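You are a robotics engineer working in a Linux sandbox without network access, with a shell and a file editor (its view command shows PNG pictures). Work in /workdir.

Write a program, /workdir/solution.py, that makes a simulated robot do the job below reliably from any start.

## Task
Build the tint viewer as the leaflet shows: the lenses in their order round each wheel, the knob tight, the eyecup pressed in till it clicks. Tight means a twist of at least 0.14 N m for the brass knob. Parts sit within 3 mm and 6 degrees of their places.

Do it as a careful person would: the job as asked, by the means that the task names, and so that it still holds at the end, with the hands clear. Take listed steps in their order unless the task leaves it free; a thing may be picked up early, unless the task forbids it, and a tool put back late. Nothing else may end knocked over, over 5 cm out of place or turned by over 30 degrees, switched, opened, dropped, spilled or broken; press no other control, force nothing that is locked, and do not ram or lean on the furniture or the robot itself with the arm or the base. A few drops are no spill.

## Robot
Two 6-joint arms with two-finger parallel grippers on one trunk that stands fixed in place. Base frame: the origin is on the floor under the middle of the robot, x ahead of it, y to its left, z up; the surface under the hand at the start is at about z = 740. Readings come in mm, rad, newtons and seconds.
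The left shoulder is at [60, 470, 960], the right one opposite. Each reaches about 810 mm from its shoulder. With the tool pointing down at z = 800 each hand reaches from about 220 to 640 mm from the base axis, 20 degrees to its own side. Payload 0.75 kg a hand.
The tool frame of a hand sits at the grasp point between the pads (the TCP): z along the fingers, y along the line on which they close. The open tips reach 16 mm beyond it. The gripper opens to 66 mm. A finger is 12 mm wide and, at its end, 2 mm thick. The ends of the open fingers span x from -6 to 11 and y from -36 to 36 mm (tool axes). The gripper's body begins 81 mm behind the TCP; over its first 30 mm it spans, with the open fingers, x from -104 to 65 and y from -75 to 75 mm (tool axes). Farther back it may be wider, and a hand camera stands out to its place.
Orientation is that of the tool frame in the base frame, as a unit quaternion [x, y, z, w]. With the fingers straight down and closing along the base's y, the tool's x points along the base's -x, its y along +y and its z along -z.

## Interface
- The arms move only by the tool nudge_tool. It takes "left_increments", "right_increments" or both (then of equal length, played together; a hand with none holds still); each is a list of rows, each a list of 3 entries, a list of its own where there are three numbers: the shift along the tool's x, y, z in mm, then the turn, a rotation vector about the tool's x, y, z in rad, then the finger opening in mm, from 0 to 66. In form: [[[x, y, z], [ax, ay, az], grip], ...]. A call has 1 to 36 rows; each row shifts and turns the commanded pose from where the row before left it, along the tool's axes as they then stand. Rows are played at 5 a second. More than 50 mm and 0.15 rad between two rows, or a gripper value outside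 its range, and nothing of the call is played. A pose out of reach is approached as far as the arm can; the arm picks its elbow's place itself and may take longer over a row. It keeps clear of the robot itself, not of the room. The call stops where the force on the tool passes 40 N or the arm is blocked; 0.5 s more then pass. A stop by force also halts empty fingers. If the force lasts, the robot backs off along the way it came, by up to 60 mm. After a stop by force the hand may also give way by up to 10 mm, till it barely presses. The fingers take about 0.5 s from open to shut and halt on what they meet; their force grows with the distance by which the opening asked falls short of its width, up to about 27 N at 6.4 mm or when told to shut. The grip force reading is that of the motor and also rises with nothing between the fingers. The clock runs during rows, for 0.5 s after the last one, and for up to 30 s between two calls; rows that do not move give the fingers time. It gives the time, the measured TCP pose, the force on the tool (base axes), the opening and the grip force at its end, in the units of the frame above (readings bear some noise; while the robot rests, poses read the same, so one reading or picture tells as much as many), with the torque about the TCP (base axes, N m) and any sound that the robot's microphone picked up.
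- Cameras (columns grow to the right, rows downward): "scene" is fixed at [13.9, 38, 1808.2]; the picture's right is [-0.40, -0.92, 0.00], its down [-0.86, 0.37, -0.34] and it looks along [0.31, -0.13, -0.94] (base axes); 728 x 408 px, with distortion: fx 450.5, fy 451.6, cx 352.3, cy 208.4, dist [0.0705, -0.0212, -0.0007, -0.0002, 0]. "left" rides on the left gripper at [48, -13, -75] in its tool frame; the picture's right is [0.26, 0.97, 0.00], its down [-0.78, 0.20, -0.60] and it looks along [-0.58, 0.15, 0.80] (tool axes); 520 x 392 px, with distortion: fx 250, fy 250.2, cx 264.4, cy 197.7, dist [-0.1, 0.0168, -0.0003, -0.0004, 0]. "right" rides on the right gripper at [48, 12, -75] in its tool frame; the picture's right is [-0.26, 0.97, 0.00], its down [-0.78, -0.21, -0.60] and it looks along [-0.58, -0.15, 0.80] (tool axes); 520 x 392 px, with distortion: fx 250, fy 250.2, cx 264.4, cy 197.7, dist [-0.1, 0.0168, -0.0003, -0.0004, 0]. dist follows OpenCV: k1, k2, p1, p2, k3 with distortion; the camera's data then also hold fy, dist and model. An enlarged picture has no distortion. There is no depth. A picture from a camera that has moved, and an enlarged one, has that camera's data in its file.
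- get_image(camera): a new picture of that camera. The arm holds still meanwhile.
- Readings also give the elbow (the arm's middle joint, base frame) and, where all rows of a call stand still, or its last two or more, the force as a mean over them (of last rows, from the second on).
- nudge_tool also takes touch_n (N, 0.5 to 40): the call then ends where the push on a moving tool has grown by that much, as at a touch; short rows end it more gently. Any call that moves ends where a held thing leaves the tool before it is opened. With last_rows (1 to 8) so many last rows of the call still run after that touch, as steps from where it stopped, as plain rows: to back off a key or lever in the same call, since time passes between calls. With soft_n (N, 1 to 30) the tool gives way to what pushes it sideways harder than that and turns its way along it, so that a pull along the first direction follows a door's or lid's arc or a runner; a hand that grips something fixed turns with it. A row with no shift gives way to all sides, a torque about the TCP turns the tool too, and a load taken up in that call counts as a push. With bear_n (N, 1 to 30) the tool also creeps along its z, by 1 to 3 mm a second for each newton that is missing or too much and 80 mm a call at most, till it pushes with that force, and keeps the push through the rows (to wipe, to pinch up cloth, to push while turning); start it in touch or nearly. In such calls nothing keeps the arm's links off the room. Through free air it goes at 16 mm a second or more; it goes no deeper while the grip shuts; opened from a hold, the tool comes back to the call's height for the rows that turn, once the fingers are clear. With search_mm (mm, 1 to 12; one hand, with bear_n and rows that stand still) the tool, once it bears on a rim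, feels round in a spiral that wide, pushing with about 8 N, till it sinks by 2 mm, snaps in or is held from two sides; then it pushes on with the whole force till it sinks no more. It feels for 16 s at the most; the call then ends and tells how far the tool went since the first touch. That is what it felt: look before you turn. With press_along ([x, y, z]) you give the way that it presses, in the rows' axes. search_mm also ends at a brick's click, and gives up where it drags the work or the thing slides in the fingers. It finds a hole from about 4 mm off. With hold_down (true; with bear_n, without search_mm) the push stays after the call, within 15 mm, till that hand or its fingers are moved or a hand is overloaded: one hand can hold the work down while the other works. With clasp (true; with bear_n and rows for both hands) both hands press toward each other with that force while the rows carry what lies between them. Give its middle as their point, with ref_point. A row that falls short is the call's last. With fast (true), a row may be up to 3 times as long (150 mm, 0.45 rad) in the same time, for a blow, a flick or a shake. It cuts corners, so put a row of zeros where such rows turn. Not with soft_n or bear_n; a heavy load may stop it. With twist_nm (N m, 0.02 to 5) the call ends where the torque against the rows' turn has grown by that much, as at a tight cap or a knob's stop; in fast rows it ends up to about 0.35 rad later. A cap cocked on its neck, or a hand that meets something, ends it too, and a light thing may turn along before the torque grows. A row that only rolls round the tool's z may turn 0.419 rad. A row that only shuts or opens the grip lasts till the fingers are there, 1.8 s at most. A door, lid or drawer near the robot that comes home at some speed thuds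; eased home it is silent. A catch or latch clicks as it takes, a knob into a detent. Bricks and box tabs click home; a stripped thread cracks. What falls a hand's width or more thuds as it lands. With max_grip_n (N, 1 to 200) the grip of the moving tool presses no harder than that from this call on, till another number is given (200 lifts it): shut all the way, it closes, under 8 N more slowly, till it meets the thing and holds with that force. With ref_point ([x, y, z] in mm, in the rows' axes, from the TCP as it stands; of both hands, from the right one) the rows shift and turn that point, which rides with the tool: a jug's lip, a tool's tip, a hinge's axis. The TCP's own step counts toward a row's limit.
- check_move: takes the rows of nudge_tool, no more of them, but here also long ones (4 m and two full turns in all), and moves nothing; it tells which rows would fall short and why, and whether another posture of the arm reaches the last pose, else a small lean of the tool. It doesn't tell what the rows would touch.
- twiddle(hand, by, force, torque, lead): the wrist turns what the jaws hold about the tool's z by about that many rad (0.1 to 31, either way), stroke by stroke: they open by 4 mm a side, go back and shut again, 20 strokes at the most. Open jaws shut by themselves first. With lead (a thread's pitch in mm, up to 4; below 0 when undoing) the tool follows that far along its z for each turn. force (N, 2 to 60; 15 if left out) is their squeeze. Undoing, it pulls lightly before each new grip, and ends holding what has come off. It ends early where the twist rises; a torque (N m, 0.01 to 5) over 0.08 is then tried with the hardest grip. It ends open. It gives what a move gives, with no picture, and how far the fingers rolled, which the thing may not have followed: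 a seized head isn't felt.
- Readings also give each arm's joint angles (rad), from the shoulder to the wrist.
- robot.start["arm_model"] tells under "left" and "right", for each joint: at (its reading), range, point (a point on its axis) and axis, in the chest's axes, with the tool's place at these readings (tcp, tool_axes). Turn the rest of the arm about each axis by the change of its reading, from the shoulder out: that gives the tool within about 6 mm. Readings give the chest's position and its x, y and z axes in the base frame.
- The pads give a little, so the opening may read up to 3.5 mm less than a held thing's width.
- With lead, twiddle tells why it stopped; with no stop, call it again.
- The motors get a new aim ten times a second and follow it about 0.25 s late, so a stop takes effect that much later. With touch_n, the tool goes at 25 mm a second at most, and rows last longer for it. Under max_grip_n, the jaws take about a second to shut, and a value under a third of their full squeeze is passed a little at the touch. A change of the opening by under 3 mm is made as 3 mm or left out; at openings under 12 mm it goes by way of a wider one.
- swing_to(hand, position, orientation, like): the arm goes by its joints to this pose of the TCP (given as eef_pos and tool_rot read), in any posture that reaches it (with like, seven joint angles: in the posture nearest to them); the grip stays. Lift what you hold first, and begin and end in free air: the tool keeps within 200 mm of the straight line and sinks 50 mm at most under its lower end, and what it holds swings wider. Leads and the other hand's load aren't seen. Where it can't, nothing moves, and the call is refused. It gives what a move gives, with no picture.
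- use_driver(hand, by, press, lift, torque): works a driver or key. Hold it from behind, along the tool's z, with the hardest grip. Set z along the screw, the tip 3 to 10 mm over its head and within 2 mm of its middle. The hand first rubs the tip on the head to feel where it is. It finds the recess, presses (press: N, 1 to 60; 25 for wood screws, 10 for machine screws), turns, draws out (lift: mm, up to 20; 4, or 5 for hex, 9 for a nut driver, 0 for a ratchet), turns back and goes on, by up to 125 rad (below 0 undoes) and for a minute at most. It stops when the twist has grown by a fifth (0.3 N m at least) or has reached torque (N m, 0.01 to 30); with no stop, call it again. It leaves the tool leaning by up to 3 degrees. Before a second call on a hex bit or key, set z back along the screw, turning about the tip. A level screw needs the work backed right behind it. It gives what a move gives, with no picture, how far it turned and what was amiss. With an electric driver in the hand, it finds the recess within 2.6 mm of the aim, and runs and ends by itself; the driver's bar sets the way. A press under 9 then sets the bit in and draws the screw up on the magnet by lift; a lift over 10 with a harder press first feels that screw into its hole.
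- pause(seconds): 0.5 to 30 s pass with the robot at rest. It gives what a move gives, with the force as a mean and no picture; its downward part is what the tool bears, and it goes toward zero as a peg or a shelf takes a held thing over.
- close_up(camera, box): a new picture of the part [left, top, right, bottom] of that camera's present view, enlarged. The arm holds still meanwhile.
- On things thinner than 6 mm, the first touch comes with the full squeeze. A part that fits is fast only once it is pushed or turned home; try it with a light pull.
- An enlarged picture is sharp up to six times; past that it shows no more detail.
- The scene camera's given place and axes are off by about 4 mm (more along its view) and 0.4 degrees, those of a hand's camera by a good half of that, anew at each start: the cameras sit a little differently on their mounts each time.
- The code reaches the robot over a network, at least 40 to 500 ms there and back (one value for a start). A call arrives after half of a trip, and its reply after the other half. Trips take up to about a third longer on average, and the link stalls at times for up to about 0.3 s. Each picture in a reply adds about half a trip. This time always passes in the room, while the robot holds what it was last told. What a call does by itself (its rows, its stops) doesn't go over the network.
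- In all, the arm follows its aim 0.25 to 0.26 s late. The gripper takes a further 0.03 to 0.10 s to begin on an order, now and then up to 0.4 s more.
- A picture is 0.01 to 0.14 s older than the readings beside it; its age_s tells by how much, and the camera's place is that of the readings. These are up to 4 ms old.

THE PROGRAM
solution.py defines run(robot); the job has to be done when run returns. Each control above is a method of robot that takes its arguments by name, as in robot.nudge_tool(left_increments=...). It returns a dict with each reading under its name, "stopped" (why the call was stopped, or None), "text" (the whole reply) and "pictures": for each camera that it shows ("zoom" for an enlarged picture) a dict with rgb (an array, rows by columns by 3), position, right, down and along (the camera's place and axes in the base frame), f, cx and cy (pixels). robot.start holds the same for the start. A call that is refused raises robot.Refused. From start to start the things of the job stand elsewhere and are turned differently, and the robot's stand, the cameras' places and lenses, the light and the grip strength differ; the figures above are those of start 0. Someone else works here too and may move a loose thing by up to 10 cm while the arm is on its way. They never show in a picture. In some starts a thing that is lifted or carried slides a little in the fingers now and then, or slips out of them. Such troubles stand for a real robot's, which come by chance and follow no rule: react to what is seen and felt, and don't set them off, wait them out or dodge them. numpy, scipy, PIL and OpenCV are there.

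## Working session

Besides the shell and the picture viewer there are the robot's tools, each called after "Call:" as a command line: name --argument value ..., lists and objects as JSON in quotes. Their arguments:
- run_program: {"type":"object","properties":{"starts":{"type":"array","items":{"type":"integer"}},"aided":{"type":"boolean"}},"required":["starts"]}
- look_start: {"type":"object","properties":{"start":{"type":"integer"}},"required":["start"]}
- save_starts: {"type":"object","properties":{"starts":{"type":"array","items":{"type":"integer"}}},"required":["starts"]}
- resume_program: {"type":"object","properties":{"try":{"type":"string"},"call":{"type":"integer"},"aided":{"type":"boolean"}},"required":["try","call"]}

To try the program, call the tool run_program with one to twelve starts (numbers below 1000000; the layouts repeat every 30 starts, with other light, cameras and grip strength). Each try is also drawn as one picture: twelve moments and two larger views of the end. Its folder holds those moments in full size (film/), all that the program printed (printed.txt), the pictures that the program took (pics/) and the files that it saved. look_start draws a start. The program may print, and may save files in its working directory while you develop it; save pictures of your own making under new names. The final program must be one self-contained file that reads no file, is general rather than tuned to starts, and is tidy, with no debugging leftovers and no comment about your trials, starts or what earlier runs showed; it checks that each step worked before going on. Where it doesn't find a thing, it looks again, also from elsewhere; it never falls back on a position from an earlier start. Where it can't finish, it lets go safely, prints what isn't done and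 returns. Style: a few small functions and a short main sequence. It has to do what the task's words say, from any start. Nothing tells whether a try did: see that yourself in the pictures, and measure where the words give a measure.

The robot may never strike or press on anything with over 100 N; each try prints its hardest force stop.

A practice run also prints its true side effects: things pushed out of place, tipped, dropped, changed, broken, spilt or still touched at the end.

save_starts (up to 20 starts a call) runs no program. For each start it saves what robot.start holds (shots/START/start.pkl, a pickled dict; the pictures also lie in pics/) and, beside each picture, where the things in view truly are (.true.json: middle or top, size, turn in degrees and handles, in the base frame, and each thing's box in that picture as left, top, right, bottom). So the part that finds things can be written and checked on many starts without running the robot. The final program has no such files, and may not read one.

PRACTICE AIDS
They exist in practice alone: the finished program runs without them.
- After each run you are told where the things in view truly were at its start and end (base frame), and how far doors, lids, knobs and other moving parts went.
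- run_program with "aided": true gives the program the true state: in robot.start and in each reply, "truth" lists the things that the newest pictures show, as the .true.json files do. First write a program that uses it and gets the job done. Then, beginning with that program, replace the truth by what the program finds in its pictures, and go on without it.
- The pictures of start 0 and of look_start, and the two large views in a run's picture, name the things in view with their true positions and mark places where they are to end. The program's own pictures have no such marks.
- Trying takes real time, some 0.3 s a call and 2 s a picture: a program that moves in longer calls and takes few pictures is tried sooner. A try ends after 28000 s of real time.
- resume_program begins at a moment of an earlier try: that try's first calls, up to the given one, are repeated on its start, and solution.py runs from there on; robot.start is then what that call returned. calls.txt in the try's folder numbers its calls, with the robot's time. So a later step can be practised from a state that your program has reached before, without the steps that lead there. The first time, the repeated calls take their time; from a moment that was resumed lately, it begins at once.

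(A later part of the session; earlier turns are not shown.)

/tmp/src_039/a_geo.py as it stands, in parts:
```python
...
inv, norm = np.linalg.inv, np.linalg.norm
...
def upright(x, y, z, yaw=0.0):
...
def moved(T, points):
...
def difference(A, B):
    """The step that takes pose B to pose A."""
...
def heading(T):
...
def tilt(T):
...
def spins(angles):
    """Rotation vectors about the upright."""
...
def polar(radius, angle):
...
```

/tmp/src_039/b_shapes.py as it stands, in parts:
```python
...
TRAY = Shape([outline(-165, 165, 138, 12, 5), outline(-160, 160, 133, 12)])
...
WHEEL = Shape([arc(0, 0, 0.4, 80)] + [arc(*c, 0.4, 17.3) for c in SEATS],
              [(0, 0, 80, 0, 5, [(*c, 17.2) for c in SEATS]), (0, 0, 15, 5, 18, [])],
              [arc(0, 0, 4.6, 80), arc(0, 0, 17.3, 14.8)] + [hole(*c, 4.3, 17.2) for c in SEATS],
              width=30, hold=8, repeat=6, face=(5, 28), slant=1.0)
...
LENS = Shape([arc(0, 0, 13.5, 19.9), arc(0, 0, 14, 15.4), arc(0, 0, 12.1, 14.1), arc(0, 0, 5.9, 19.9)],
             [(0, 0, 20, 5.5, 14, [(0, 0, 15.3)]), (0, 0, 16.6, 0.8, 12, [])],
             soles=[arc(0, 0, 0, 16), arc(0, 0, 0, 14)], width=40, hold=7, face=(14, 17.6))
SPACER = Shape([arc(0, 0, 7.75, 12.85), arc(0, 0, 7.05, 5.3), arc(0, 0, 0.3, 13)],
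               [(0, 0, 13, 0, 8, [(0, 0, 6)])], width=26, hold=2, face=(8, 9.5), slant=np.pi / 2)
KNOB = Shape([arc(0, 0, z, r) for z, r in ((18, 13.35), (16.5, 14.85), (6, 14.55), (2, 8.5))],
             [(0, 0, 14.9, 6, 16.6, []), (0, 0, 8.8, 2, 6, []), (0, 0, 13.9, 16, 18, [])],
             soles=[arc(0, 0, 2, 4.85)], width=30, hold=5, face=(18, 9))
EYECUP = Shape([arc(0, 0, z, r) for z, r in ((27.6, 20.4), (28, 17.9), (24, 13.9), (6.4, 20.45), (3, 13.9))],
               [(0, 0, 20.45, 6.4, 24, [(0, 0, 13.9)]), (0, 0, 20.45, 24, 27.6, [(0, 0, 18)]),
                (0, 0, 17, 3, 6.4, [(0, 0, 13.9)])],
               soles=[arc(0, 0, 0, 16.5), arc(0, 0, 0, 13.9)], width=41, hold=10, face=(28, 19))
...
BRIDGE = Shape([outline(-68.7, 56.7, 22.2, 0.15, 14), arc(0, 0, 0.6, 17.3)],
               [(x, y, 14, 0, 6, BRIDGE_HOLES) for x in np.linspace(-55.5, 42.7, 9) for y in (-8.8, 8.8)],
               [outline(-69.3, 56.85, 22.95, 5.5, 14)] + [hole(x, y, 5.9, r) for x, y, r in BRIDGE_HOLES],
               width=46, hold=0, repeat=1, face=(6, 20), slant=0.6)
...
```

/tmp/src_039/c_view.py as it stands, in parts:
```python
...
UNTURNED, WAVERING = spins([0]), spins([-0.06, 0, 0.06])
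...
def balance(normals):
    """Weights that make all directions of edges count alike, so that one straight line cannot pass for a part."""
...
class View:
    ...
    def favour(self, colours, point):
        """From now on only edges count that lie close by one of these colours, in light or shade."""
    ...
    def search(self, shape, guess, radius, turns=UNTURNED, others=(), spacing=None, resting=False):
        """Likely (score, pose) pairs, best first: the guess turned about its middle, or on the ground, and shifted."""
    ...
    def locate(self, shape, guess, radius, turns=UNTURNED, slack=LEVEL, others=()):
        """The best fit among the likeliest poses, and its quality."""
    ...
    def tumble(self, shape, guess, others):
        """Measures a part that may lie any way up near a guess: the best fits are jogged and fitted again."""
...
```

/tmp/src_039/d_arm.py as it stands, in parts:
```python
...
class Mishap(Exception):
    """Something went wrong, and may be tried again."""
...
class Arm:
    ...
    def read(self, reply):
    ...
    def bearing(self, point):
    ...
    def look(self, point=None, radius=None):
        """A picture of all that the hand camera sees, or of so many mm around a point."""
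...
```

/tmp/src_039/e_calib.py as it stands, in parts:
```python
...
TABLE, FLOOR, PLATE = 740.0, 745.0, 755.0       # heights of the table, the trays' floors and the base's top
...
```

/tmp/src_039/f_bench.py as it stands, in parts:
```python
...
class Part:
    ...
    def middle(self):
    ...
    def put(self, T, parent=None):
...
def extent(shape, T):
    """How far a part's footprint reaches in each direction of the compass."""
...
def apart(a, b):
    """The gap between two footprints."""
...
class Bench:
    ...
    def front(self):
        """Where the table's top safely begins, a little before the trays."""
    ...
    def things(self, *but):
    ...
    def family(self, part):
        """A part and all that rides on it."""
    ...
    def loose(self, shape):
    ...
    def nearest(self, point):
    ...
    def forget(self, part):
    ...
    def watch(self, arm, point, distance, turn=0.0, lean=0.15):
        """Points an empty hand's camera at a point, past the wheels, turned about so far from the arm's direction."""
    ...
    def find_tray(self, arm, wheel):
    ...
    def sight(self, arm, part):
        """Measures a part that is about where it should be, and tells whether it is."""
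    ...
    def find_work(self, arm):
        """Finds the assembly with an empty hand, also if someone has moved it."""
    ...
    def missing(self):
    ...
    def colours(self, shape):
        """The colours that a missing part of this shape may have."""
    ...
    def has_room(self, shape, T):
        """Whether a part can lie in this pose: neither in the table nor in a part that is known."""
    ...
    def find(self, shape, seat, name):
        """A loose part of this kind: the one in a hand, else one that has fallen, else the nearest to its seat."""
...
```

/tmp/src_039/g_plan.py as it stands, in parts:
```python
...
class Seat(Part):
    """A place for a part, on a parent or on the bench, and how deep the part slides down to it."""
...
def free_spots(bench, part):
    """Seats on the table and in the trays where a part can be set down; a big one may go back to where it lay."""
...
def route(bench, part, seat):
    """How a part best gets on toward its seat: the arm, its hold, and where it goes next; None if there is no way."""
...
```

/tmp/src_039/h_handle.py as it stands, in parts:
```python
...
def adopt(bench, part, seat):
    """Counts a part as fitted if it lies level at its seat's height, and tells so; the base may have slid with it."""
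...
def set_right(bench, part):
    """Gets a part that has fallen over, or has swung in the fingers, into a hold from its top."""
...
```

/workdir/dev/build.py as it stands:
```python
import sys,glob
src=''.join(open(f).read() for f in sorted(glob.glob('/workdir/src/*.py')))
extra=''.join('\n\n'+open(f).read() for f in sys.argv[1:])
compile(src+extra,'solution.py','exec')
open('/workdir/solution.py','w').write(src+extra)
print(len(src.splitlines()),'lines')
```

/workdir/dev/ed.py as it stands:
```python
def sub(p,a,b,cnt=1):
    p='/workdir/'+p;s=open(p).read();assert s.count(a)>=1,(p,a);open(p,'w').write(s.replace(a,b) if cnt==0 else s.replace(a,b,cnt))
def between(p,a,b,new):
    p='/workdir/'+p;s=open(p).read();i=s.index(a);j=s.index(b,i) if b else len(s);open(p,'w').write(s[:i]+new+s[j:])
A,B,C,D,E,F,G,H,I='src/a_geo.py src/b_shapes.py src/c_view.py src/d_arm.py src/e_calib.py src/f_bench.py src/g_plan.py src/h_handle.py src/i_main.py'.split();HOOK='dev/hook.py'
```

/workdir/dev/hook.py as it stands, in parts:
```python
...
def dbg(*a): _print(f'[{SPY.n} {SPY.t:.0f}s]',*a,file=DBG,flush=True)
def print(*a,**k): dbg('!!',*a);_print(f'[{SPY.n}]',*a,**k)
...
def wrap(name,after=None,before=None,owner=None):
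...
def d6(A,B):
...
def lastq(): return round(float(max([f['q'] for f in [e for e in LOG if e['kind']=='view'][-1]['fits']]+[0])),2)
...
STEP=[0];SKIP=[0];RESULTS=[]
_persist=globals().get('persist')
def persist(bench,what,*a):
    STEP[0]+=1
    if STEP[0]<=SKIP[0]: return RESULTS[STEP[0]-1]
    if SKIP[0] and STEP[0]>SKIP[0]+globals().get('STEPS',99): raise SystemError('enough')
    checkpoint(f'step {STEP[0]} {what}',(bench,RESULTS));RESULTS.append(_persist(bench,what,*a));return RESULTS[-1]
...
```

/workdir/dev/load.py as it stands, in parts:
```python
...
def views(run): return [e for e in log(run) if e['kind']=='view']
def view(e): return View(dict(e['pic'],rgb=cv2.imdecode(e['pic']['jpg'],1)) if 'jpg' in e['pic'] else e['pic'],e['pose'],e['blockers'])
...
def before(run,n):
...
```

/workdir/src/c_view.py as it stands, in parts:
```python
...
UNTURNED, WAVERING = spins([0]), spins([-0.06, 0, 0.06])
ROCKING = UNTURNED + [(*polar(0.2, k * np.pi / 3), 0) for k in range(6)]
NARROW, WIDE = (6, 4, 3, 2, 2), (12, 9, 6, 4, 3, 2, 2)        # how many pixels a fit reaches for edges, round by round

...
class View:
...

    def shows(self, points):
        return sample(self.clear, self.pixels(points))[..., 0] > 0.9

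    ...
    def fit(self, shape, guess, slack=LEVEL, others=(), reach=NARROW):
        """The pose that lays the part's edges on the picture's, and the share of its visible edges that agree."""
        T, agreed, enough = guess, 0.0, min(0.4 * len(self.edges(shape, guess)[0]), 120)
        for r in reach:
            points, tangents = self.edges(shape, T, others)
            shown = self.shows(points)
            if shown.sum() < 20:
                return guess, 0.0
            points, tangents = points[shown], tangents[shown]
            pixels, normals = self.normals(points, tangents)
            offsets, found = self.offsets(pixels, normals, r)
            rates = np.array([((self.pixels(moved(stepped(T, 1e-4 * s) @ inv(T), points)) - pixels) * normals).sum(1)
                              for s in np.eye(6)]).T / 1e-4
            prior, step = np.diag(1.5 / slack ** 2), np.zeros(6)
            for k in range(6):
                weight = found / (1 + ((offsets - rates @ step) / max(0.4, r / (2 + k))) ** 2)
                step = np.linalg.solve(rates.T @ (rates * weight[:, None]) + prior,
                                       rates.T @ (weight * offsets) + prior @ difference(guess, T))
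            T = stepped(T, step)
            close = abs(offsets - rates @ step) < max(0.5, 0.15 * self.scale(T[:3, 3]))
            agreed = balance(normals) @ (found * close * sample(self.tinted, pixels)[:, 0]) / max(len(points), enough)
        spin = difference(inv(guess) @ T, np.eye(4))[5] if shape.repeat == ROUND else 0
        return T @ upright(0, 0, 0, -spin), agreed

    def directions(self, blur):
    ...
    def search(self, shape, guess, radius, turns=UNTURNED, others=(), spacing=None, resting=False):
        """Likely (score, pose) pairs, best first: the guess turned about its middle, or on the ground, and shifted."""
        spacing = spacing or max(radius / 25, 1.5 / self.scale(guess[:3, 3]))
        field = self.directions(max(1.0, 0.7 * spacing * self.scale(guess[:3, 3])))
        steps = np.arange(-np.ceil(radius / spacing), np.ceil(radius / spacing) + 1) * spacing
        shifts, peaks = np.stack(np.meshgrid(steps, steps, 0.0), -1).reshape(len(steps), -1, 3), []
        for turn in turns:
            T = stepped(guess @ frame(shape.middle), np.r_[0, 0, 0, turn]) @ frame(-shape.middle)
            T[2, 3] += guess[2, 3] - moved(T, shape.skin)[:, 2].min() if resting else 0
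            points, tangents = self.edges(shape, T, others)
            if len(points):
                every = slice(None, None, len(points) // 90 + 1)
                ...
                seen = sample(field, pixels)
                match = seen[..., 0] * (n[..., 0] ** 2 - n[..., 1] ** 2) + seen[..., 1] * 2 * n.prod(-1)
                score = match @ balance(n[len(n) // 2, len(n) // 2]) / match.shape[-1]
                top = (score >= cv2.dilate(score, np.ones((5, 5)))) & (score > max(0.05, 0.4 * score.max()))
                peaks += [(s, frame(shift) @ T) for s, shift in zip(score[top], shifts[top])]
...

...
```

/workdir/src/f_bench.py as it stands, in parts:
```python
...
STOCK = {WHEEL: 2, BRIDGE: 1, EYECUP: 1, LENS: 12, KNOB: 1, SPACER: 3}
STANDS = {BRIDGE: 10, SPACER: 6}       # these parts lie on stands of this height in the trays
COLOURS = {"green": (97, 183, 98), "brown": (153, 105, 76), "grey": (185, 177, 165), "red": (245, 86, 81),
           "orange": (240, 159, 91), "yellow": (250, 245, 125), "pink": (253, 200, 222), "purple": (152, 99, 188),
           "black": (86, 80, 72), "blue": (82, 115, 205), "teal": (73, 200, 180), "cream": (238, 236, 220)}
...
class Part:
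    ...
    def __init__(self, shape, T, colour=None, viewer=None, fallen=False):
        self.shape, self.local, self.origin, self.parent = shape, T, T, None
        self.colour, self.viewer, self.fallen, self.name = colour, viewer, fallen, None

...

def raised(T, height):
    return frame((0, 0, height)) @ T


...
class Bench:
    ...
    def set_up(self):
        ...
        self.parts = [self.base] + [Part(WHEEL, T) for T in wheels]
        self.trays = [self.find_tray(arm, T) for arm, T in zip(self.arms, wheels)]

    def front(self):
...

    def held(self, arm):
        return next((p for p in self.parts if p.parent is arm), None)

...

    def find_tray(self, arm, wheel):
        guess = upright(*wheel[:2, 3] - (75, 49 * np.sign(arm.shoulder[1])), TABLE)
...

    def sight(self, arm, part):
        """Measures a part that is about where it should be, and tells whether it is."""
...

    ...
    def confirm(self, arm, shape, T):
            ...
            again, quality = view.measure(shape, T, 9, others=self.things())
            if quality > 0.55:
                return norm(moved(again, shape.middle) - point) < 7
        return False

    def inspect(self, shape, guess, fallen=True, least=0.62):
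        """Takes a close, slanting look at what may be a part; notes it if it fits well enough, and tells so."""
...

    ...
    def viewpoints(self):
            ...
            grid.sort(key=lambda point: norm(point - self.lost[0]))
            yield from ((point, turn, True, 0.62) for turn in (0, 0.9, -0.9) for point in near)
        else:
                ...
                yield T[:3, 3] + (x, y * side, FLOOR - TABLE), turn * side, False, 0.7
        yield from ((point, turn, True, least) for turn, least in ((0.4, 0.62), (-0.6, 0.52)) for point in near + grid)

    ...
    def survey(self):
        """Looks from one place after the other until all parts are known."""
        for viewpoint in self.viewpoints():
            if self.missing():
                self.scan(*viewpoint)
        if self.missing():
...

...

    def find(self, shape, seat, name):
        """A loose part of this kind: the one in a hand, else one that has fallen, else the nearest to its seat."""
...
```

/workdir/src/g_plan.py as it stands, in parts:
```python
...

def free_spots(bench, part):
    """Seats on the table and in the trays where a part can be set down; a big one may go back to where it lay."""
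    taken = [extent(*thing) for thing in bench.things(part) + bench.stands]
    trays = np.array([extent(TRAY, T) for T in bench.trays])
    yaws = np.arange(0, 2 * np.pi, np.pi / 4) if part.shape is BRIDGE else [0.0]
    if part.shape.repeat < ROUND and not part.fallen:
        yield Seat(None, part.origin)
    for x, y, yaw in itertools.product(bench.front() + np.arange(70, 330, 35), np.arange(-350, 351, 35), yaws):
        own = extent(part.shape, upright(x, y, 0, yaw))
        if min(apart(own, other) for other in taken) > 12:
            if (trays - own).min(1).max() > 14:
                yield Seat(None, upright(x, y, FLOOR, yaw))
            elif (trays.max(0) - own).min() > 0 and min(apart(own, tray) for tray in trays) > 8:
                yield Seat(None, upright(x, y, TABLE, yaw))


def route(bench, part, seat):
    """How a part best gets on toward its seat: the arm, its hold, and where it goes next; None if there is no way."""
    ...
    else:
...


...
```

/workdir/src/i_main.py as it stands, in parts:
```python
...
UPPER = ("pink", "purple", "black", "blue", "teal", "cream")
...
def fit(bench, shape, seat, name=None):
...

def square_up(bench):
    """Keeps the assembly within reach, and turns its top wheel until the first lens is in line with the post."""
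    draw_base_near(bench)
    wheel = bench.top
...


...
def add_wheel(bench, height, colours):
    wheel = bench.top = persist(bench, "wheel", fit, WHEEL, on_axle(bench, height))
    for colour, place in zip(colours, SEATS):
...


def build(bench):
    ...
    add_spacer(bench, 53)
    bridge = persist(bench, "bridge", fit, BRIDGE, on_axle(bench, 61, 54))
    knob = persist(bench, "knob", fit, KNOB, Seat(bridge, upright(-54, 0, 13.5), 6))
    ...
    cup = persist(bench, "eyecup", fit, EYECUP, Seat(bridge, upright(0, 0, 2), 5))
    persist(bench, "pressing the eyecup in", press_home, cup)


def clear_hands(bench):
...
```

```bash
cd /workdir && cat > /tmp/e1.py <<'EOF'
exec(open('/workdir/dev/ed.py').read())
sub(F,"        self.shape, self.local, self.origin, self.parent = shape, T, T, None\n","        self.shape, self.local, self.parent = shape, T, None\n")
sub(F,'''STANDS = {BRIDGE: 10, SPACER: 6}       # these parts lie on stands of this height in the trays
''','''STANDS = {BRIDGE: 10, SPACER: 6}       # these parts lie on stands of this height in the trays
BERTHS = ((66, 35), (66, -35))         # where there is room for a wheel in the left tray and in the right one
''')
sub(F,'''def raised(T, height):
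''','''def overlap(a, b):
    """Whether the footprints of two (shape, pose) pairs overlap."""
    return apart(extent(*a), extent(*b)) < 0


def raised(T, height):
''')
sub(F,'''        self.trays = [self.find_tray(arm, T) for arm, T in zip(self.arms, wheels)]
''','''        self.trays = [self.find_tray(upright(*T[:2, 3] - berth, TABLE)) for T, berth in zip(wheels, BERTHS)]
        if any(T is None for T in self.trays):
            raise Mishap("a tray is nowhere to be seen")
''')
between(F,"    def find_tray(self","    def sight(self",'''    def find_tray(self, guess):
        """The pose of the tray that lies about there; None if it does not show."""
        arm = self.nearest(guess[:3, 3])
        for facing in (0, 0.7, -0.7):
            self.watch(arm, guess[:3, 3], 400, facing - arm.bearing(guess[:3, 3]), -0.1)
            T, quality = arm.look().locate(TRAY, guess, 110, spins(np.arange(-0.32, 0.33, 0.04)), others=self.things())
            if quality > 0.45:
                return upright(*T[:2, 3], TABLE, heading(T))
        return None

    def follow_trays(self):
        """Looks whether a tray has been moved: then its stands have gone with it, and its parts may have slid."""
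        for k, old in enumerate(self.trays):
            T, tray = self.find_tray(old), (TRAY, old)
            if T is not None and norm(difference(T, old) * (1, 1, 0, 0, 0, 150)) > 20:
                self.stands = [(shape, T @ inv(old) @ pose if overlap(tray, (shape, pose)) else pose)
                               for shape, pose in self.stands]
                fitted = self.family(self.base)
                self.parts = [p for p in self.parts if p in fitted or not overlap(tray, (p.shape, p.pose()))]
                self.trays[k], self.lost = T, []

''')
sub(F,'''        """Looks from one place after the other until all parts are known."""
''','''        """Looks from one place after the other until all parts are known."""
        if self.lost and self.missing():
            self.follow_trays()
''')
sub(F,'''    def held(self, arm):
''','''    def top_lenses(self):
        return [p for p in self.parts if p.shape is LENS and p.parent is self.top]

    def held(self, arm):
''')
between(G,"def free_spots(","def route(",'''def free_spots(bench, part):
    """Seats on the table and in the trays where a part can be set down."""
    taken = [extent(*thing) for thing in bench.things(part) + bench.stands]
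    trays = np.array([extent(TRAY, T) for T in bench.trays])
    yaws = np.arange(0, 2 * np.pi, np.pi / 4) if part.shape is BRIDGE else [0.0]
    places = [moved(T, (*berth, 0))[:2] for T, berth in zip(bench.trays, BERTHS)]
    places += itertools.product(bench.front() + np.arange(70, 330, 35), np.arange(-350, 351, 35))
    for (x, y), yaw in itertools.product(places, yaws):
        own = extent(part.shape, upright(x, y, 0, yaw))
        if min(apart(own, other) for other in taken) > (5 if part.shape is WHEEL else 12):
            if (trays - own).min(1).max() > 14:
                yield Seat(None, upright(x, y, FLOOR, yaw))
            elif (trays.max(0) - own).min() > 0 and min(apart(own, tray) for tray in trays) > 8:
                yield Seat(None, upright(x, y, TABLE, yaw))


''')
sub(I,'''def square_up(bench):
    """Keeps the assembly within reach, and turns its top wheel until the first lens is in line with the post."""
''','''def mend(bench, lenses):
    """If anything has fallen, looks at these lenses in their wheel, and fits again those that it has knocked loose."""
    for lens in lenses if any(p.fallen for p in bench.parts) else []:
        arm, seat = bench.nearest(lens.middle()), Seat(bench.top, lens.local, 6)
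        bench.find_work(arm)
        lens.put(lens.pose())
        if not bench.sight(arm, lens):
            bench.forget(lens)
        persist(bench, lens.name + " lens", fit, LENS, seat, lens.name)


def cover(bench, shape, seat):
    """Fits a part over the lenses; if it has fallen on them, it comes off first so that they can be seen to."""
    part = bench.find(shape, seat.pose())
    if part.parent is None:
        if adopt(bench, part, seat):
            return part
        if any(overlap((shape, part.pose()), (LENS, lens.pose())) for lens in bench.top_lenses()):
            set_right(bench, part)
        mend(bench, bench.top_lenses())
    return fit(bench, shape, seat)


def square_up(bench):
    """Keeps the assembly within reach, and turns its top wheel until the first lens is in line with the post."""
    bench.follow_trays()
''')
sub(F,"    def find(self, shape, seat, name):","    def find(self, shape, seat, name=None):")
sub(I,'persist(bench, "wheel", fit, WHEEL','persist(bench, "wheel", cover, WHEEL')
sub(I,'persist(bench, "bridge", fit, BRIDGE','persist(bench, "bridge", cover, BRIDGE')
sub(I,'''    persist(bench, "pressing the eyecup in", press_home, cup)
''','''    persist(bench, "pressing the eyecup in", press_home, cup)
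    persist(bench, "last check", mend, [lens for lens in bench.top_lenses() if lens.name != UPPER[0]])
''')
sub(HOOK,'''def persist(bench,what,*a):
    STEP[0]+=1
''','''DEPTH=[0]
def persist(bench,what,*a):
    if DEPTH[0]: dbg('-- again',what);return _persist(bench,what,*a)
    DEPTH[0]=1
    try: return persist1(bench,what,*a)
    finally: DEPTH[0]=0
wrap('find_tray',lambda r,c,b,g:dbg('tray','NONE' if r is None else d6(r,g),lastq()),owner=Bench)
def persist1(bench,what,*a):
    STEP[0]+=1
''')
EOF
python3 /tmp/e1.py; grep -n origin src/*.py; python3 dev/build.py; python3 dev/lint.py | grep -v "unused local"; python3 /tmp/s7.py | cut -c1-120
```

```text
src/a_geo.py:33:    """T shifted, and turned about its own origin, by six numbers in the outer axes."""
1770 lines
unused globals {'hole', 'ROCKING'}
unused methods set()
stored, never read set()
unknown attrs set()
long lines []
runs/039_start120 [('15 wheel', 3, [([475.0, 172.0], 0.01, 0), ([480.0, -429.0], 0.01, 0)]), ('24 bridge', 230, [([422.0
runs/039_start121 [('15 wheel', 3, [([528.0, 259.0], 0.01, 0), ([504.0, -350.0], 0.01, 0)]), ('24 bridge', 290, [([434.0
runs/039_start123 [('15 wheel', 4, [([524.0, 215.0], 0.01, 0), ([523.0, -378.0], 0.01, 0)]), ('24 bridge', 275, [([396.0
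runs/039_start124 [('15 wheel', 2, [([520.0, 228.0], 0.01, 0), ([522.0, -377.0], 0.01, 0)]), ('24 bridge', 268, [([430.0
runs/039_start126 [('15 wheel', 6, [([520.0, 371.0], 0.01, 0), ([520.0, -233.0], 0.01, 0)]), ('24 bridge', 286, [([520.0
runs/039_start128 [('15 wheel', 2, [([513.0, 227.0], 0.01, 0), ([517.0, -376.0], 0.01, 0)]), ('24 bridge', 239, [([456.0
runs/039_start130 [('15 wheel', 3, [([474.0, 315.0], 0.01, 0), ([471.0, -278.0], 0.01, 0)]), ('24 bridge', 311, [([485.0
runs/039_start132 [('15 wheel', 4, [([523.0, 206.0], 0.01, 0), ([518.0, -385.0], 0.01, 0)]), ('24 bridge', 273, [([426.0
runs/039_start133 [('15 wheel', 4, [([520.0, 324.0], 0.01, 0), ([526.0, -273.0], 0.01, 0)]), ('24 bridge', 315, [([535.0
runs/039_start135 [('15 wheel', 3, [([571.0, 271.0], 0.01, 0), ([571.0, -327.0], 0.01, 0)]), ('24 bridge', 328, [([480.0
runs/039_start137 [('15 wheel', 3, [([587.0, 244.0], 0.01, 0), ([576.0, -336.0], 0.01, 0)]), ('24 bridge', 283, [([447.0
runs/039_start139 [('15 wheel', 7, [([565.0, 273.0], 0.01, 0), ([580.0, -315.0], 0.01, 0)]), ('24 bridge', 335, [([475.0
```

```bash
cd /workdir && python3 - <<'EOF'
exec(open('/workdir/dev/ed.py').read())
sub(C,"ROCKING = UNTURNED + [(*polar(0.2, k * np.pi / 3), 0) for k in range(6)]\n","")
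EOF
cat > /tmp/s11.py <<'EOF'
exec(open('/workdir/dev/load.py').read())
import re
def d(shape,T,q): return f'{q:.2f} t{np.degrees(tilt(T)):.0f} {moved(T,shape.middle).round().astype(int)}'
for f in sorted(glob.glob('runs/03[5-9]_*')):
    V={e['n']:e for e in views(f[5:])};fault=False
    for l in open(f+'/dbg.txt'):
        fault|='!!' in l or f[5:8]!='039'
        m=re.search(r'\[(\d+) .*(inspect (WHEEL|BRIDGE|EYECUP|KNOB|SPACER|LENS))',l)
        if m and fault:
            e=V[int(m[1])];x=e['fits'][-1]
            if x['q']>0.4: print(f[5:],m[1],m[3],d(globals()[m[3]],x['T'],x['q']),'+' if '+' in l else '')
EOF
python3 /tmp/s11.py | grep -v " 0.[89].*+"
```

```text
035_start102 224 WHEEL 0.43 t51 [394 -80 834] 
035_start102 226 WHEEL 0.46 t63 [258 -86 767] 
035_start102 232 WHEEL 0.54 t62 [304 -88 858] 
035_start102 237 WHEEL 0.69 t47 [374 -18 805] +
036_start106 211 WHEEL 0.47 t59 [371  58 764] 
036_start106 217 WHEEL 0.72 t36 [456  78 790] +
037_start93 224 WHEEL 0.56 t58 [335 -42 745] 
039_start120 679 BRIDGE 0.63 t5 [365  70 753] +
039_start123 263 WHEEL 0.74 t2 [437  66 763] +
039_start123 501 WHEEL 0.72 t14 [ 526 -298  767] +
039_start123 623 LENS 0.45 t96 [237 -38 801] 
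039_start123 797 KNOB 0.77 t14 [362 -96 805] +
039_start123 945 EYECUP 0.44 t92 [331 -30 843] 
039_start123 959 EYECUP 0.44 t132 [ 269 -235  873] 
039_start123 981 EYECUP 0.42 t110 [346 -33 821] 
039_start123 998 EYECUP 0.51 t55 [261  58 811] 
039_start126 562 SPACER 0.62 t1 [320  56 831] 
039_start128 247 LENS 0.41 t101 [335 -79 822] 
039_start128 485 WHEEL 0.54 t62 [315  46 806] 
039_start128 488 WHEEL 0.57 t21 [ 392 -125  771] 
039_start128 495 WHEEL 0.53 t61 [322  52 816] 
039_start128 498 WHEEL 0.52 t60 [ 277 -107  799] 
039_start128 500 WHEEL 0.56 t21 [ 392 -124  771] 
039_start128 504 WHEEL 0.53 t53 [ 361 -116  868] 
039_start128 506 WHEEL 0.62 t21 [ 392 -124  771] 
039_start128 509 WHEEL 0.52 t41 [329  -8 843] 
039_start128 514 WHEEL 0.54 t54 [ 376 -114  870] 
039_start128 516 WHEEL 0.58 t21 [ 392 -124  772] 
039_start128 518 WHEEL 0.43 t58 [363 -43 769] 
039_start128 524 WHEEL 0.45 t21 [ 392 -125  771] 
039_start128 526 WHEEL 0.53 t61 [ 289 -127  826] 
039_start128 530 WHEEL 0.50 t21 [ 392 -124  771] 
039_start128 532 WHEEL 0.54 t55 [352 -48 750] 
039_start128 534 WHEEL 0.50 t53 [ 307 -109  838] 
039_start128 538 WHEEL 0.57 t21 [ 392 -125  771] 
039_start128 540 WHEEL 0.46 t58 [289 -51 815] 
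039_start128 543 WHEEL 0.58 t68 [420  50 789] 
039_start128 552 WHEEL 0.57 t21 [ 392 -125  771] 
039_start128 555 WHEEL 0.59 t43 [249 -20 835] 
039_start128 562 WHEEL 0.63 t21 [ 392 -125  772] +
039_start130 444 WHEEL 0.45 t53 [297  17 790] 
039_start130 448 WHEEL 0.43 t53 [269  64 768] 
039_start130 452 WHEEL 0.67 t12 [365  60 781] +
039_start130 818 EYECUP 0.47 t62 [ 291 -104  764] 
039_start130 822 EYECUP 0.52 t56 [269 -30 850] 
039_start130 829 EYECUP 0.41 t57 [228  40 778] 
039_start130 836 EYECUP 0.41 t50 [297 -52 804] 
039_start130 845 EYECUP 0.47 t54 [273  58 720] 
039_start130 847 EYECUP 0.48 t50 [287 133 821] 
039_start130 856 EYECUP 0.55 t62 [ 291 -105  780] 
039_start130 858 EYECUP 0.43 t67 [ 291 -108  761] 
039_start130 890 EYECUP 0.44 t119 [233 -37 825] 
039_start130 898 EYECUP 0.49 t60 [311 -31 844] 
039_start130 906 EYECUP 0.60 t90 [281 -77 763] 
039_start130 910 EYECUP 0.52 t93 [278 -73 772] 
039_start132 243 WHEEL 0.75 t9 [494 134 761] +
039_start132 771 BRIDGE 0.47 t33 [447  -2 765] 
039_start132 777 BRIDGE 0.70 t15 [463  -3 756] +
039_start133 333 LENS 0.56 t116 [ 318 -297  668] 
039_start133 339 LENS 0.45 t161 [ 354 -396  748] 
039_start133 865 EYECUP 0.42 t62 [376  44 836] 
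039_start135 228 WHEEL 0.64 t12 [ 550 -262  765] +
039_start135 417 LENS 0.50 t110 [ 358 -371  770] 
039_start135 419 LENS 0.45 t77 [ 343 -398  722] 
039_start135 488 SPACER 0.46 t4 [343 -17 801] 
039_start135 492 SPACER 0.59 t97 [ 445 -136  806] 
039_start135 500 SPACER 0.72 t91 [381 -54 807] 
039_start135 510 SPACER 0.77 t49 [419 -77 701] 
039_start135 788 BRIDGE 0.46 t35 [490 -16 797] 
039_start135 795 BRIDGE 0.72 t11 [536   9 754] +
039_start135 957 EYECUP 0.50 t124 [ 384 -141  788] 
039_start135 961 EYECUP 0.72 t166 [ 478 -164  764] +
039_start135 1028 EYECUP 0.46 t95 [432  12 819] 
039_start135 1033 EYECUP 0.52 t51 [ 425 -124  781] 
039_start135 1037 EYECUP 0.50 t125 [ 381 -131  774] 
039_start135 1042 EYECUP 0.52 t53 [420  34 771] 
039_start135 1044 EYECUP 0.40 t57 [557  87 787] 
039_start135 1046 EYECUP 0.52 t77 [442  15 824] 
039_start135 1054 EYECUP 0.48 t97 [438  21 830] 
039_start135 1056 EYECUP 0.49 t53 [428  32 779] 
039_start135 1066 EYECUP 0.41 t50 [486  52 807] 
039_start135 1071 EYECUP 0.43 t92 [ 435 -116  818] 
039_start135 1073 EYECUP 0.51 t68 [ 436 -120  798] 
039_start135 1082 EYECUP 0.60 t169 [542 113 763] +
039_start139 215 WHEEL 0.45 t59 [369 -63 770] 
039_start139 220 WHEEL 0.52 t60 [434 113 908] 
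039_start139 489 WHEEL 0.45 t61 [408 -70 799] 
```

```bash
cd /workdir && python3 - <<'EOF'
exec(open('/workdir/dev/ed.py').read())
sub(C,'''    def shows(self, points):
''','''    def credit(self, T):
        """Less than 1 for a part that is seen nearly edge-on, where any straight lines may pass for it."""
        ray = T[:3, 3] - self.eye
        return min(1.0, 0.65 + 1.2 * abs(ray @ T[:3, 2]) / norm(ray))

    def shows(self, points):
''')
sub(C,"        return T @ upright(0, 0, 0, -spin), agreed\n","        return T @ upright(0, 0, 0, -spin), agreed * self.credit(T)\n")
sub(C,"balance(n[len(n) // 2, len(n) // 2]) / match.shape[-1]\n","balance(n[len(n) // 2, len(n) // 2]) * self.credit(T) / match.shape[-1]\n")
EOF
cat > /tmp/s12.py <<'EOF'
exec(open('/workdir/dev/load.py').read())
import re
def d(shape,T,q): return f'{q:.2f} t{np.degrees(tilt(T)):.0f} {moved(T,shape.middle).round().astype(int)}'
for f in sorted(glob.glob('runs/03[5-9]_*'))[int(sys.argv[1])::2]:
    V={e['n']:e for e in views(f[5:])};fault=False;conf=False
    for l in open(f+'/dbg.txt'):
        fault|='!!' in l or f[5:8]!='039'
        m=re.search(r'\[(\d+) .*inspect (WHEEL|BRIDGE|EYECUP|SPACER) \[(.*?)\]',l)
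        if m and fault:
            p=np.array(m[3].split(),float);shape=globals()[m[2]]
            c=[(e,x['guess']) for n,e in V.items() if int(m[1])-8<=n<=int(m[1]) and len(e['fits'])>150 for x in e['fits'][-240:] if abs(x['guess'][:3,3]-p).max()<0.51]
            if not c or c[-1][0]['fits'][-1]['q']<0.44: continue
            e=c[-1][0];g=[g for ee,g in c if ee is e][0];x=e['fits'][-1];b=before(f[5:],e['n']);v=view(e);v.favour(b.colours(shape),moved(g,shape.middle))
            b.parts=[q for q in b.parts if q.shape is not shape or q.parent]
            T,q=v.tumble(shape,g,b.things())
            print(f[5:8],f[14:],e['n'],m[2],d(shape,x['T'],x['q']),'+' if '+' in l else '','->',d(shape,T,q),'' if b.has_room(shape,T) else 'NOROOM',flush=True)
EOF
timeout 570 python3 /tmp/s12.py 0 > /tmp/a.out 2>&1 & cd /workdir; timeout 570 python3 /tmp/s12.py 1 > /tmp/b.out 2>&1; wait; cat /tmp/a.out /tmp/b.out
```

```text
035 102 226 WHEEL 0.46 t63 [258 -86 767]  -> 0.28 t57 [279 -65 812] 
035 102 232 WHEEL 0.54 t62 [304 -88 858]  -> 0.30 t63 [293 -95 835] 
035 102 235 WHEEL 0.73 t47 [375 -18 805] + -> 0.71 t47 [375 -18 805] 
037 93 224 WHEEL 0.56 t58 [335 -42 745]  -> 0.24 t57 [351 -35 785] NOROOM
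039 120 677 BRIDGE 0.64 t4 [364  70 755] + -> 0.63 t4 [364  70 755] 
039 123 261 WHEEL 0.79 t2 [437  66 763] + -> 0.80 t2 [437  66 763] 
039 123 499 WHEEL 0.72 t14 [ 526 -297  767] + -> 0.72 t14 [ 526 -297  767] 
039 123 945 EYECUP 0.44 t92 [331 -30 843]  -> 0.43 t92 [329 -29 843] 
039 123 959 EYECUP 0.44 t132 [ 269 -235  873]  -> 0.28 t41 [ 266 -159  779] 
039 123 998 EYECUP 0.51 t55 [261  58 811]  -> 0.46 t118 [259  56 820] 
039 123 1007 EYECUP 0.91 t0 [ 510 -139  754] + -> 0.90 t0 [ 510 -139  754] 
039 126 562 SPACER 0.62 t1 [320  56 831]  -> 0.62 t1 [320  56 830] 
039 130 444 WHEEL 0.45 t53 [297  17 790]  -> 0.27 t24 [315  32 799] 
039 130 450 WHEEL 0.70 t12 [365  60 781] + -> 0.71 t12 [365  60 781] 
039 130 818 EYECUP 0.47 t62 [ 291 -104  764]  -> 0.40 t96 [ 281 -111  787] 
039 130 822 EYECUP 0.52 t56 [269 -30 850]  -> 0.39 t51 [292 -54 816] 
039 130 845 EYECUP 0.47 t54 [273  58 720]  -> 0.17 t42 [315  82 732] NOROOM
039 130 847 EYECUP 0.48 t50 [287 133 821]  -> 0.31 t46 [293 113 799] 
039 130 856 EYECUP 0.55 t62 [ 291 -105  780]  -> 0.46 t82 [320 -77 786] 
039 130 874 EYECUP 0.65 t81 [ 220 -101  803]  -> 0.48 t78 [ 235 -102  780] 
039 130 890 EYECUP 0.44 t119 [233 -37 825]  -> 0.35 t121 [235 -37 829] 
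039 130 898 EYECUP 0.49 t60 [311 -31 844]  -> 0.29 t153 [313 -33 843] 
039 130 906 EYECUP 0.60 t90 [281 -77 763]  -> 0.00 t62 [290 -44 770] 
039 130 910 EYECUP 0.52 t93 [278 -73 772]  -> 0.43 t93 [278 -73 771] 
036 106 211 WHEEL 0.47 t59 [371  58 764]  -> 0.27 t22 [407   4 770] 
036 106 215 WHEEL 0.66 t36 [456  78 790] + -> 0.66 t36 [456  78 790] 
039 128 485 WHEEL 0.54 t62 [315  46 806]  -> 0.29 t56 [265 -33 763] NOROOM
039 128 488 WHEEL 0.57 t21 [ 392 -125  771]  -> 0.57 t21 [ 392 -125  771] 
039 128 495 WHEEL 0.53 t61 [322  52 816]  -> 0.44 t2 [336 -52 770] NOROOM
039 128 498 WHEEL 0.52 t60 [ 277 -107  799]  -> 0.41 t60 [ 277 -107  800] NOROOM
039 128 500 WHEEL 0.56 t21 [ 392 -124  771]  -> 0.56 t21 [ 392 -124  771] 
039 128 504 WHEEL 0.53 t53 [ 361 -116  868]  -> 0.34 t53 [ 357 -115  868] 
039 128 506 WHEEL 0.62 t21 [ 392 -124  771]  -> 0.61 t21 [ 392 -124  772] 
039 128 509 WHEEL 0.52 t41 [329  -8 843]  -> 0.31 t49 [336  -9 789] NOROOM
039 128 514 WHEEL 0.54 t54 [ 376 -114  870]  -> 0.30 t54 [ 381 -144  829] 
039 128 516 WHEEL 0.58 t21 [ 392 -124  772]  -> 0.59 t21 [ 392 -124  772] 
039 128 524 WHEEL 0.45 t21 [ 392 -125  771]  -> 0.43 t21 [ 392 -125  771] 
039 128 526 WHEEL 0.53 t61 [ 289 -127  826]  -> 0.33 t61 [ 302 -130  850] 
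039 128 530 WHEEL 0.50 t21 [ 392 -124  771]  -> 0.48 t21 [ 392 -124  771] 
039 128 532 WHEEL 0.54 t55 [352 -48 750]  -> 0.28 t4 [335 -52 766] NOROOM
039 128 534 WHEEL 0.50 t53 [ 307 -109  838]  -> 0.30 t54 [ 307 -109  838] 
039 128 538 WHEEL 0.57 t21 [ 392 -125  771]  -> 0.58 t21 [ 392 -125  771] 
039 128 540 WHEEL 0.46 t58 [289 -51 815]  -> 0.20 t59 [304 -61 838] 
039 128 543 WHEEL 0.58 t68 [420  50 789]  -> 0.35 t67 [418  54 801] NOROOM
039 128 552 WHEEL 0.57 t21 [ 392 -125  771]  -> 0.55 t21 [ 392 -125  771] 
039 128 555 WHEEL 0.59 t43 [249 -20 835]  -> 0.43 t43 [249 -19 835] 
039 128 560 WHEEL 0.63 t21 [ 392 -124  771] + -> 0.62 t21 [ 392 -124  771] 
039 132 241 WHEEL 0.83 t9 [494 134 761] + -> 0.82 t9 [494 134 761] 
039 132 771 BRIDGE 0.47 t33 [447  -2 765]  -> 0.43 t35 [450   4 755] NOROOM
039 132 775 BRIDGE 0.80 t15 [463  -4 757] + -> 0.80 t15 [463  -4 757] 
039 135 226 WHEEL 0.70 t12 [ 549 -262  765] + -> 0.72 t12 [ 549 -262  765] 
039 135 484 SPACER 0.62 t26 [355 -19 794]  -> 0.64 t9 [339 -41 827] 
039 135 492 SPACER 0.59 t97 [ 445 -136  806]  -> 0.39 t100 [ 439 -157  832] 
039 135 494 SPACER 0.76 t107 [ 455 -190  867]  -> 0.46 t60 [ 450 -116  777] 
039 135 500 SPACER 0.72 t91 [381 -54 807]  -> 0.63 t1 [373 -62 803] 
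039 135 504 SPACER 0.63 t56 [ 425 -113  754]  -> 0.45 t47 [ 432 -154  802] 
039 135 510 SPACER 0.77 t49 [419 -77 701]  -> 0.40 t49 [ 414 -111  742] NOROOM
039 135 512 SPACER 0.66 t50 [ 321 -135  767]  -> 0.47 t50 [366 -98 731] NOROOM
039 135 521 SPACER 0.91 t1 [407   4 784] + -> 0.91 t1 [407   5 784] 
039 135 788 BRIDGE 0.46 t35 [490 -16 797]  -> 0.46 t35 [488 -17 800] 
039 135 793 BRIDGE 0.79 t11 [536   9 755] + -> 0.78 t11 [536   9 754] 
039 135 957 EYECUP 0.50 t124 [ 384 -141  788]  -> 0.39 t94 [ 383 -118  782] 
039 135 959 EYECUP 0.64 t166 [ 478 -164  764] + -> 0.64 t166 [ 478 -164  764] 
039 135 1028 EYECUP 0.46 t95 [432  12 819]  -> 0.34 t70 [426  16 835] 
039 135 1033 EYECUP 0.52 t51 [ 425 -124  781]  -> 0.43 t37 [ 424 -122  778] 
039 135 1037 EYECUP 0.50 t125 [ 381 -131  774]  -> 0.33 t46 [ 376 -151  776] 
039 135 1042 EYECUP 0.52 t53 [420  34 771]  -> 0.38 t159 [424  28 779] 
039 135 1046 EYECUP 0.52 t77 [442  15 824]  -> 0.45 t94 [435  23 836] 
039 135 1054 EYECUP 0.48 t97 [438  21 830]  -> 0.41 t95 [433  27 841] 
039 135 1056 EYECUP 0.49 t53 [428  32 779]  -> 0.36 t57 [448  38 794] 
039 135 1073 EYECUP 0.51 t68 [ 436 -120  798]  -> 0.35 t46 [ 445 -110  783] 
039 135 1080 EYECUP 0.63 t169 [542 113 763] + -> 0.64 t169 [542 113 763] 
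039 139 215 WHEEL 0.45 t59 [369 -63 770]  -> 0.20 t68 [401 -70 780] NOROOM
039 139 220 WHEEL 0.52 t60 [434 113 908]  -> 0.27 t60 [399  56 811] 
039 139 223 WHEEL 0.84 t44 [429 -90 798] + -> 0.84 t44 [429 -90 798] 
039 139 489 WHEEL 0.45 t61 [408 -70 799]  -> 0.00 t0 [377 -49 768] NOROOM
039 139 719 BRIDGE 0.65 t23 [518  55 748] + -> 0.65 t23 [518  55 748] 
```

```bash
cd /workdir && python3 - <<'EOF'
exec(open('/workdir/dev/ed.py').read())
sub(F,"fallen=True, least=0.62","fallen=True, least=0.55")
sub(F,"(point, turn, True, 0.62)","(point, turn, True, 0.55)")
sub(F,"((0.4, 0.62), (-0.6, 0.52))","((0.4, 0.55), (-0.6, 0.48))")
sub(F,"            if quality > 0.55:\n                return norm(moved(again","            if quality > 0.5:\n                return norm(moved(again")
EOF
awk '/step 27 eyecup/,0' runs/039_start130/dbg.txt | cut -c1-150 | grep -v "push\|TEXT" | sed -n 5,80p
```

```text
[801 1496s]   sight EYECUP [ 0.1  0.3 -0.1] [ 0. -0. -0.] 0.93
[802 1498s]   grip 0 gap 39.5 [-0.1  0.3 -0.3] [ 0.1  0.  -0. ]
[804 1504s] FAULT EYECUP None [337. -37. 853.] base [317.  19.]
[805 1505s] !! eyecup: (let go on purpose)
[809 1510s]   grip 10.0 gap 10.0 [0. 0. 0.] [0. 0. 0.]
[814 1516s] inspect EYECUP [332. -33. 818.] 0.39 
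[814 1516s] scan [337. -37. 745.] (0, True, 0.62)
[818 1533s] inspect EYECUP [289. -90. 765.] 0.48 
[820 1540s] inspect EYECUP [277. -17. 812.] 0.3 
[822 1550s] inspect EYECUP [288. -42. 830.] 0.53 
[822 1550s] scan [316.  19. 793.] (0, True, 0.62)
[827 1574s] inspect EYECUP [257.  23. 821.] 0.27 
[829 1582s] inspect EYECUP [257.  26. 765.] 0.45 
[831 1590s] inspect EYECUP [359.  58. 821.] 0.34 
[831 1590s] scan [337. -37. 745.] (0.9, True, 0.62)
[836 1617s] inspect EYECUP [295. -39. 774.] 0.52 
[838 1626s] inspect EYECUP [336. -34. 821.] 0.41 
[840 1633s] inspect EYECUP [326. -68. 774.] 0.46 
[840 1633s] scan [316.  19. 793.] (0.9, True, 0.62)
[845 1657s] inspect EYECUP [301. 131. 774.] 0.47 
[847 1663s] inspect EYECUP [271. 131. 774.] 0.51 
[849 1670s] inspect EYECUP [434. 131. 774.] 0.31 
[849 1670s] scan [337. -37. 745.] (-0.9, True, 0.62)
[854 1696s] inspect EYECUP [317.  -1. 830.] 0.36 
[856 1704s] inspect EYECUP [322. -82. 761.] 0.55 
[858 1710s] inspect EYECUP [259. -85. 761.] 0.44 
[858 1710s] scan [316.  19. 793.] (-0.9, True, 0.62)
[863 1737s] inspect EYECUP [319.  21. 830.] 0.34 
[865 1747s] inspect EYECUP [278.  50. 834.] 0.31 
[867 1755s] inspect EYECUP [304.  74. 807.] 0.37 
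[867 1755s] scan [337. -37. 745.] (0.4, True, 0.62)
[872 1778s] inspect EYECUP [277. -27. 807.] 0.32 
[878 1800s]   confirm False 0.16
[878 1800s] inspect EYECUP [290. -78. 765.] 0.16 
[881 1807s] inspect EYECUP [265. 109. 779.] 0.4 
[881 1807s] scan [316.  19. 793.] (0.4, True, 0.62)
[886 1832s] inspect EYECUP [231. -11. 765.] 0.41 
[888 1839s] inspect EYECUP [298. -22. 817.] 0.39 
[890 1846s] inspect EYECUP [231. -14. 821.] 0.46 
[890 1846s] scan [293.  19. 745.] (0.4, True, 0.62)
[895 1874s] inspect EYECUP [255.  37. 830.] 0.38 
[898 1891s] inspect EYECUP [341. -43. 830.] 0.51 
[901 1908s] inspect EYECUP [311.  20. 830.] 0.4 
[901 1908s] scan [ 293. -171.  745.] (0.4, True, 0.62)
[906 1936s] inspect EYECUP [290. -38. 779.] 0.6 
[908 1943s] inspect EYECUP [314. -62. 779.] 0.45 
[910 1950s] inspect EYECUP [271. -90. 757.] 0.52 
[910 1950s] scan [473.  19. 745.] (0.4, True, 0.62)
[916 1978s] inspect EYECUP [485. -72. 745.] 0.95 + [487. -75. 754.] tilt 0.0
[916 1978s] route right lean 0.0 facing 75 61 from [487. -75. 740.] to [332. -33. 818.] 
[918 1981s]   sight EYECUP [ 0.2 -0.3  0.4] [ 0. -0. -0.] 0.98
[925 1991s]   settle 2 [1.1 0.  0.5] [ 0.1 -0.2 -0.1]
[926 1991s]   sight EYECUP [-0.1  0.3  0.1] [ 0. -0. -0.] 0.97
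[927 1993s]   grip 0 gap 39.8 [-0.2  0.6  0.6] [ 0.1  0.  -0. ]
[930 1998s]   hold True [ 1.8 -0.2  0.6] [ 0.1 -0.1 -0.2] 0.93 gap 39.8
[931 1998s]   work [ 0.6 -0.7  0.8] [0.  0.  0.1] post 0.9 wheel -0.5 [0.69, 0.62]
[932 2002s]   settle 0 [ 0.5  0.4 -0.1] [ 0.2  0.1 -0.1]
[937 2023s] !! eyecup: it does not go down
[937 2023s]   lower failed 8>7.9(0.6) 2>3.1(0.7) -2>2.7(1.1) W-2>3.0(1.3) W-2>3.1(1.4) W-2>3.0(1.8)
[942 2028s] route right lean 0.01 facing 62 47 from [335. -30. 839.] to [333. -33. 819.] 
[944 2030s]   hold True [ 0.3 -0.4  0.4] [-0. -0. -0.] 0.93 gap 39.8
[945 2030s]   work [-0.3  0.1  0.1] [0. 0. 0.] post -0.5 wheel -0.0 [0.7, 0.6]
[946 2034s]   settle 0 [ 0.1 -0.3 -0.8] [ 0.1 -0.1  0. ]
[948 2037s]   lower 8>7.2(0.3) 2>2.7(0.4) -2>1.8(0.6) | [0.1 0.6 1.8] [ 0.1 -0.1  0. ]
[949 2038s]   grip 50 gap 49.8 [-0.5 -0.9 -3.1] [-0.2  0.1  0. ]
[952 2041s]   sight EYECUP [0.4 0.5 1.6] [ 2.7 -5.7 -0. ] 0.92
[952 2041s] route right lean 0.0 facing 46 62 from [333. -33. 820.] to [333. -33. 819.] 
[954 2043s]   sight EYECUP [-0.3  0.3  0.1] [-0. -0. -0.] 0.95
[959 2051s]   settle 0 [0.6 0.3 1. ] [0. 0. 0.]
[960 2051s]   sight EYECUP [ 0.2 -0.2 -0.5] [-0.1 -0.  -0. ] 0.88
[961 2053s]   grip 0 gap 39.6 [-0.8  0.7 -0.4] [0.  0.1 0.1]
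[964 2056s]   hold True [ 0.   0.  -0.1] [ 0.  -0.1 -0.1] 0.92 gap 39.6
[965 2056s]   work [-0.1 -0.1 -0.2] [0. 0. 0.] post -0.2 wheel 0.2 [0.64, 0.62]
[966 2060s]   settle 0 [-0.7 -0.1  0.5] [ 0.  -0.   0.1]
[968 2063s]   lower 8>8.5(0.8) 2>2.1(0.6) -2>-0.6(0.5) | [-0.5  0.2 -0.6] [ 0.1 -0.1  0.1]
[969 2065s]   grip 50 gap 49.6 [-0.1 -0.3 -1.6] [-0.1  0.1 -0. ]
```

```bash
cd /workdir && grep "step [456] " runs/039_start133/dbg.txt; python3 dev/embeds.py 2 039_start130:423:435:WHEEL:0:482:331 039_start128:459:471:WHEEL:1:529:-388 039_start133:$(grep "step 6 " runs/039_start133/dbg.txt | sed 's/\[\([0-9]*\) .*/\1/') && python3 dev/build.py dev/hook.py /tmp/ck.py
```

```text
[162 279s] == checkpoint step 4 spacer
[188 325s] == checkpoint step 5 squaring up
[191 332s] == checkpoint step 6 wheel
[(784.8, 435), (777.6, 471), (332.5, 191)]
1774 lines
```

Call:
resume_program --try "039_start130" --call 435

```text
start 130: the program ran to its end; ended at 1168 s after 185 calls; force stops 0; side effects: none; picture: runs/040_start130/film.png
truly, at the start (base frame, mm): tint viewer base middle [426.0, 21.0, 787.0], turned -179.0 degrees; white spacer middle [289.0, 184.0, 755.0], turned -90.0 degrees; white spacer middle [359.0, 184.0, 755.0], turned -90.0 degrees; white spacer middle [289.0, -144.0, 755.0], turned -90.0 degrees; lens wheel middle [483.0, 330.0, 754.0], turned -90.0 degrees; red tint lens middle [357.0, -274.0, 752.0], turned -90.0 degrees; orange tint lens middle [343.0, 444.0, 747.0], turned -8.0 degrees; yellow tint lens middle [287.0, -206.0, 752.0], turned -90.0 degrees; green tint lens middle [357.0, 246.0, 752.0], turned -90.0 degrees; brown tint lens middle [271.0, 322.0, 752.0], turned 53.0 degrees; grey tint lens middle [357.0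, -342.0, 752.0], turned -90.0 degrees; lens wheel middle [483.0, -290.0, 754.0], turned -90.0 degrees; blue tint lens middle [357.0, 382.0, 752.0], turned -90.0 degrees; teal tint lens middle [281.0, -355.0, 752.0], turned 7.0 degrees; cream tint lens middle [357.0, 314.0, 752.0], turned -90.0 degrees; pink tint lens middle [357.0, -206.0, 752.0], turned -90.0 degrees
truly, at the end (base frame, mm): tint viewer base middle [325.0, -3.0, 787.0], turned -164.0 degrees; white spacer middle [359.0, 185.0, 755.0], turned -90.0 degrees; lens wheel middle [320.0, 17.0, 799.0], turned -106.0 degrees; red tint lens middle [303.0, 67.0, 771.0], turned -8.0 degrees; orange tint lens middle [267.0, 28.0, 771.0], turned 47.0 degrees; yellow tint lens middle [284.0, -23.0, 771.0], turned -79.0 degrees; green tint lens middle [337.0, -35.0, 771.0], turned -102.0 degrees; brown tint lens middle [372.0, 5.0, 771.0], turned 85.0 degrees; grey tint lens middle [356.0, 56.0, 771.0], turned 52.0 degrees; lens wheel middle [320.0, 16.0, 773.0], turned 18.0 degrees; blue tint lens middle [357.0, 383.0, 752.0], turned -90.0 degrees; teal tint lens middle [284.0, -367.0, 752.0], turned 9.0 degrees; cream tint lens middle [357.0, 315.0, 752.0], turned -90.0 degrees; pink tint lens middle [333.0, -36.0, 797.0], turned -59.0 degrees; purple tint lens middle [288.0, -286.0, 752.0], turned -88.0 degrees; black tint lens middle [270.0, 250.0, 752.0], turned 67.0 degrees
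[473] wheel: it had to be set down again
[620] real 457 s, cpu 132 s
```

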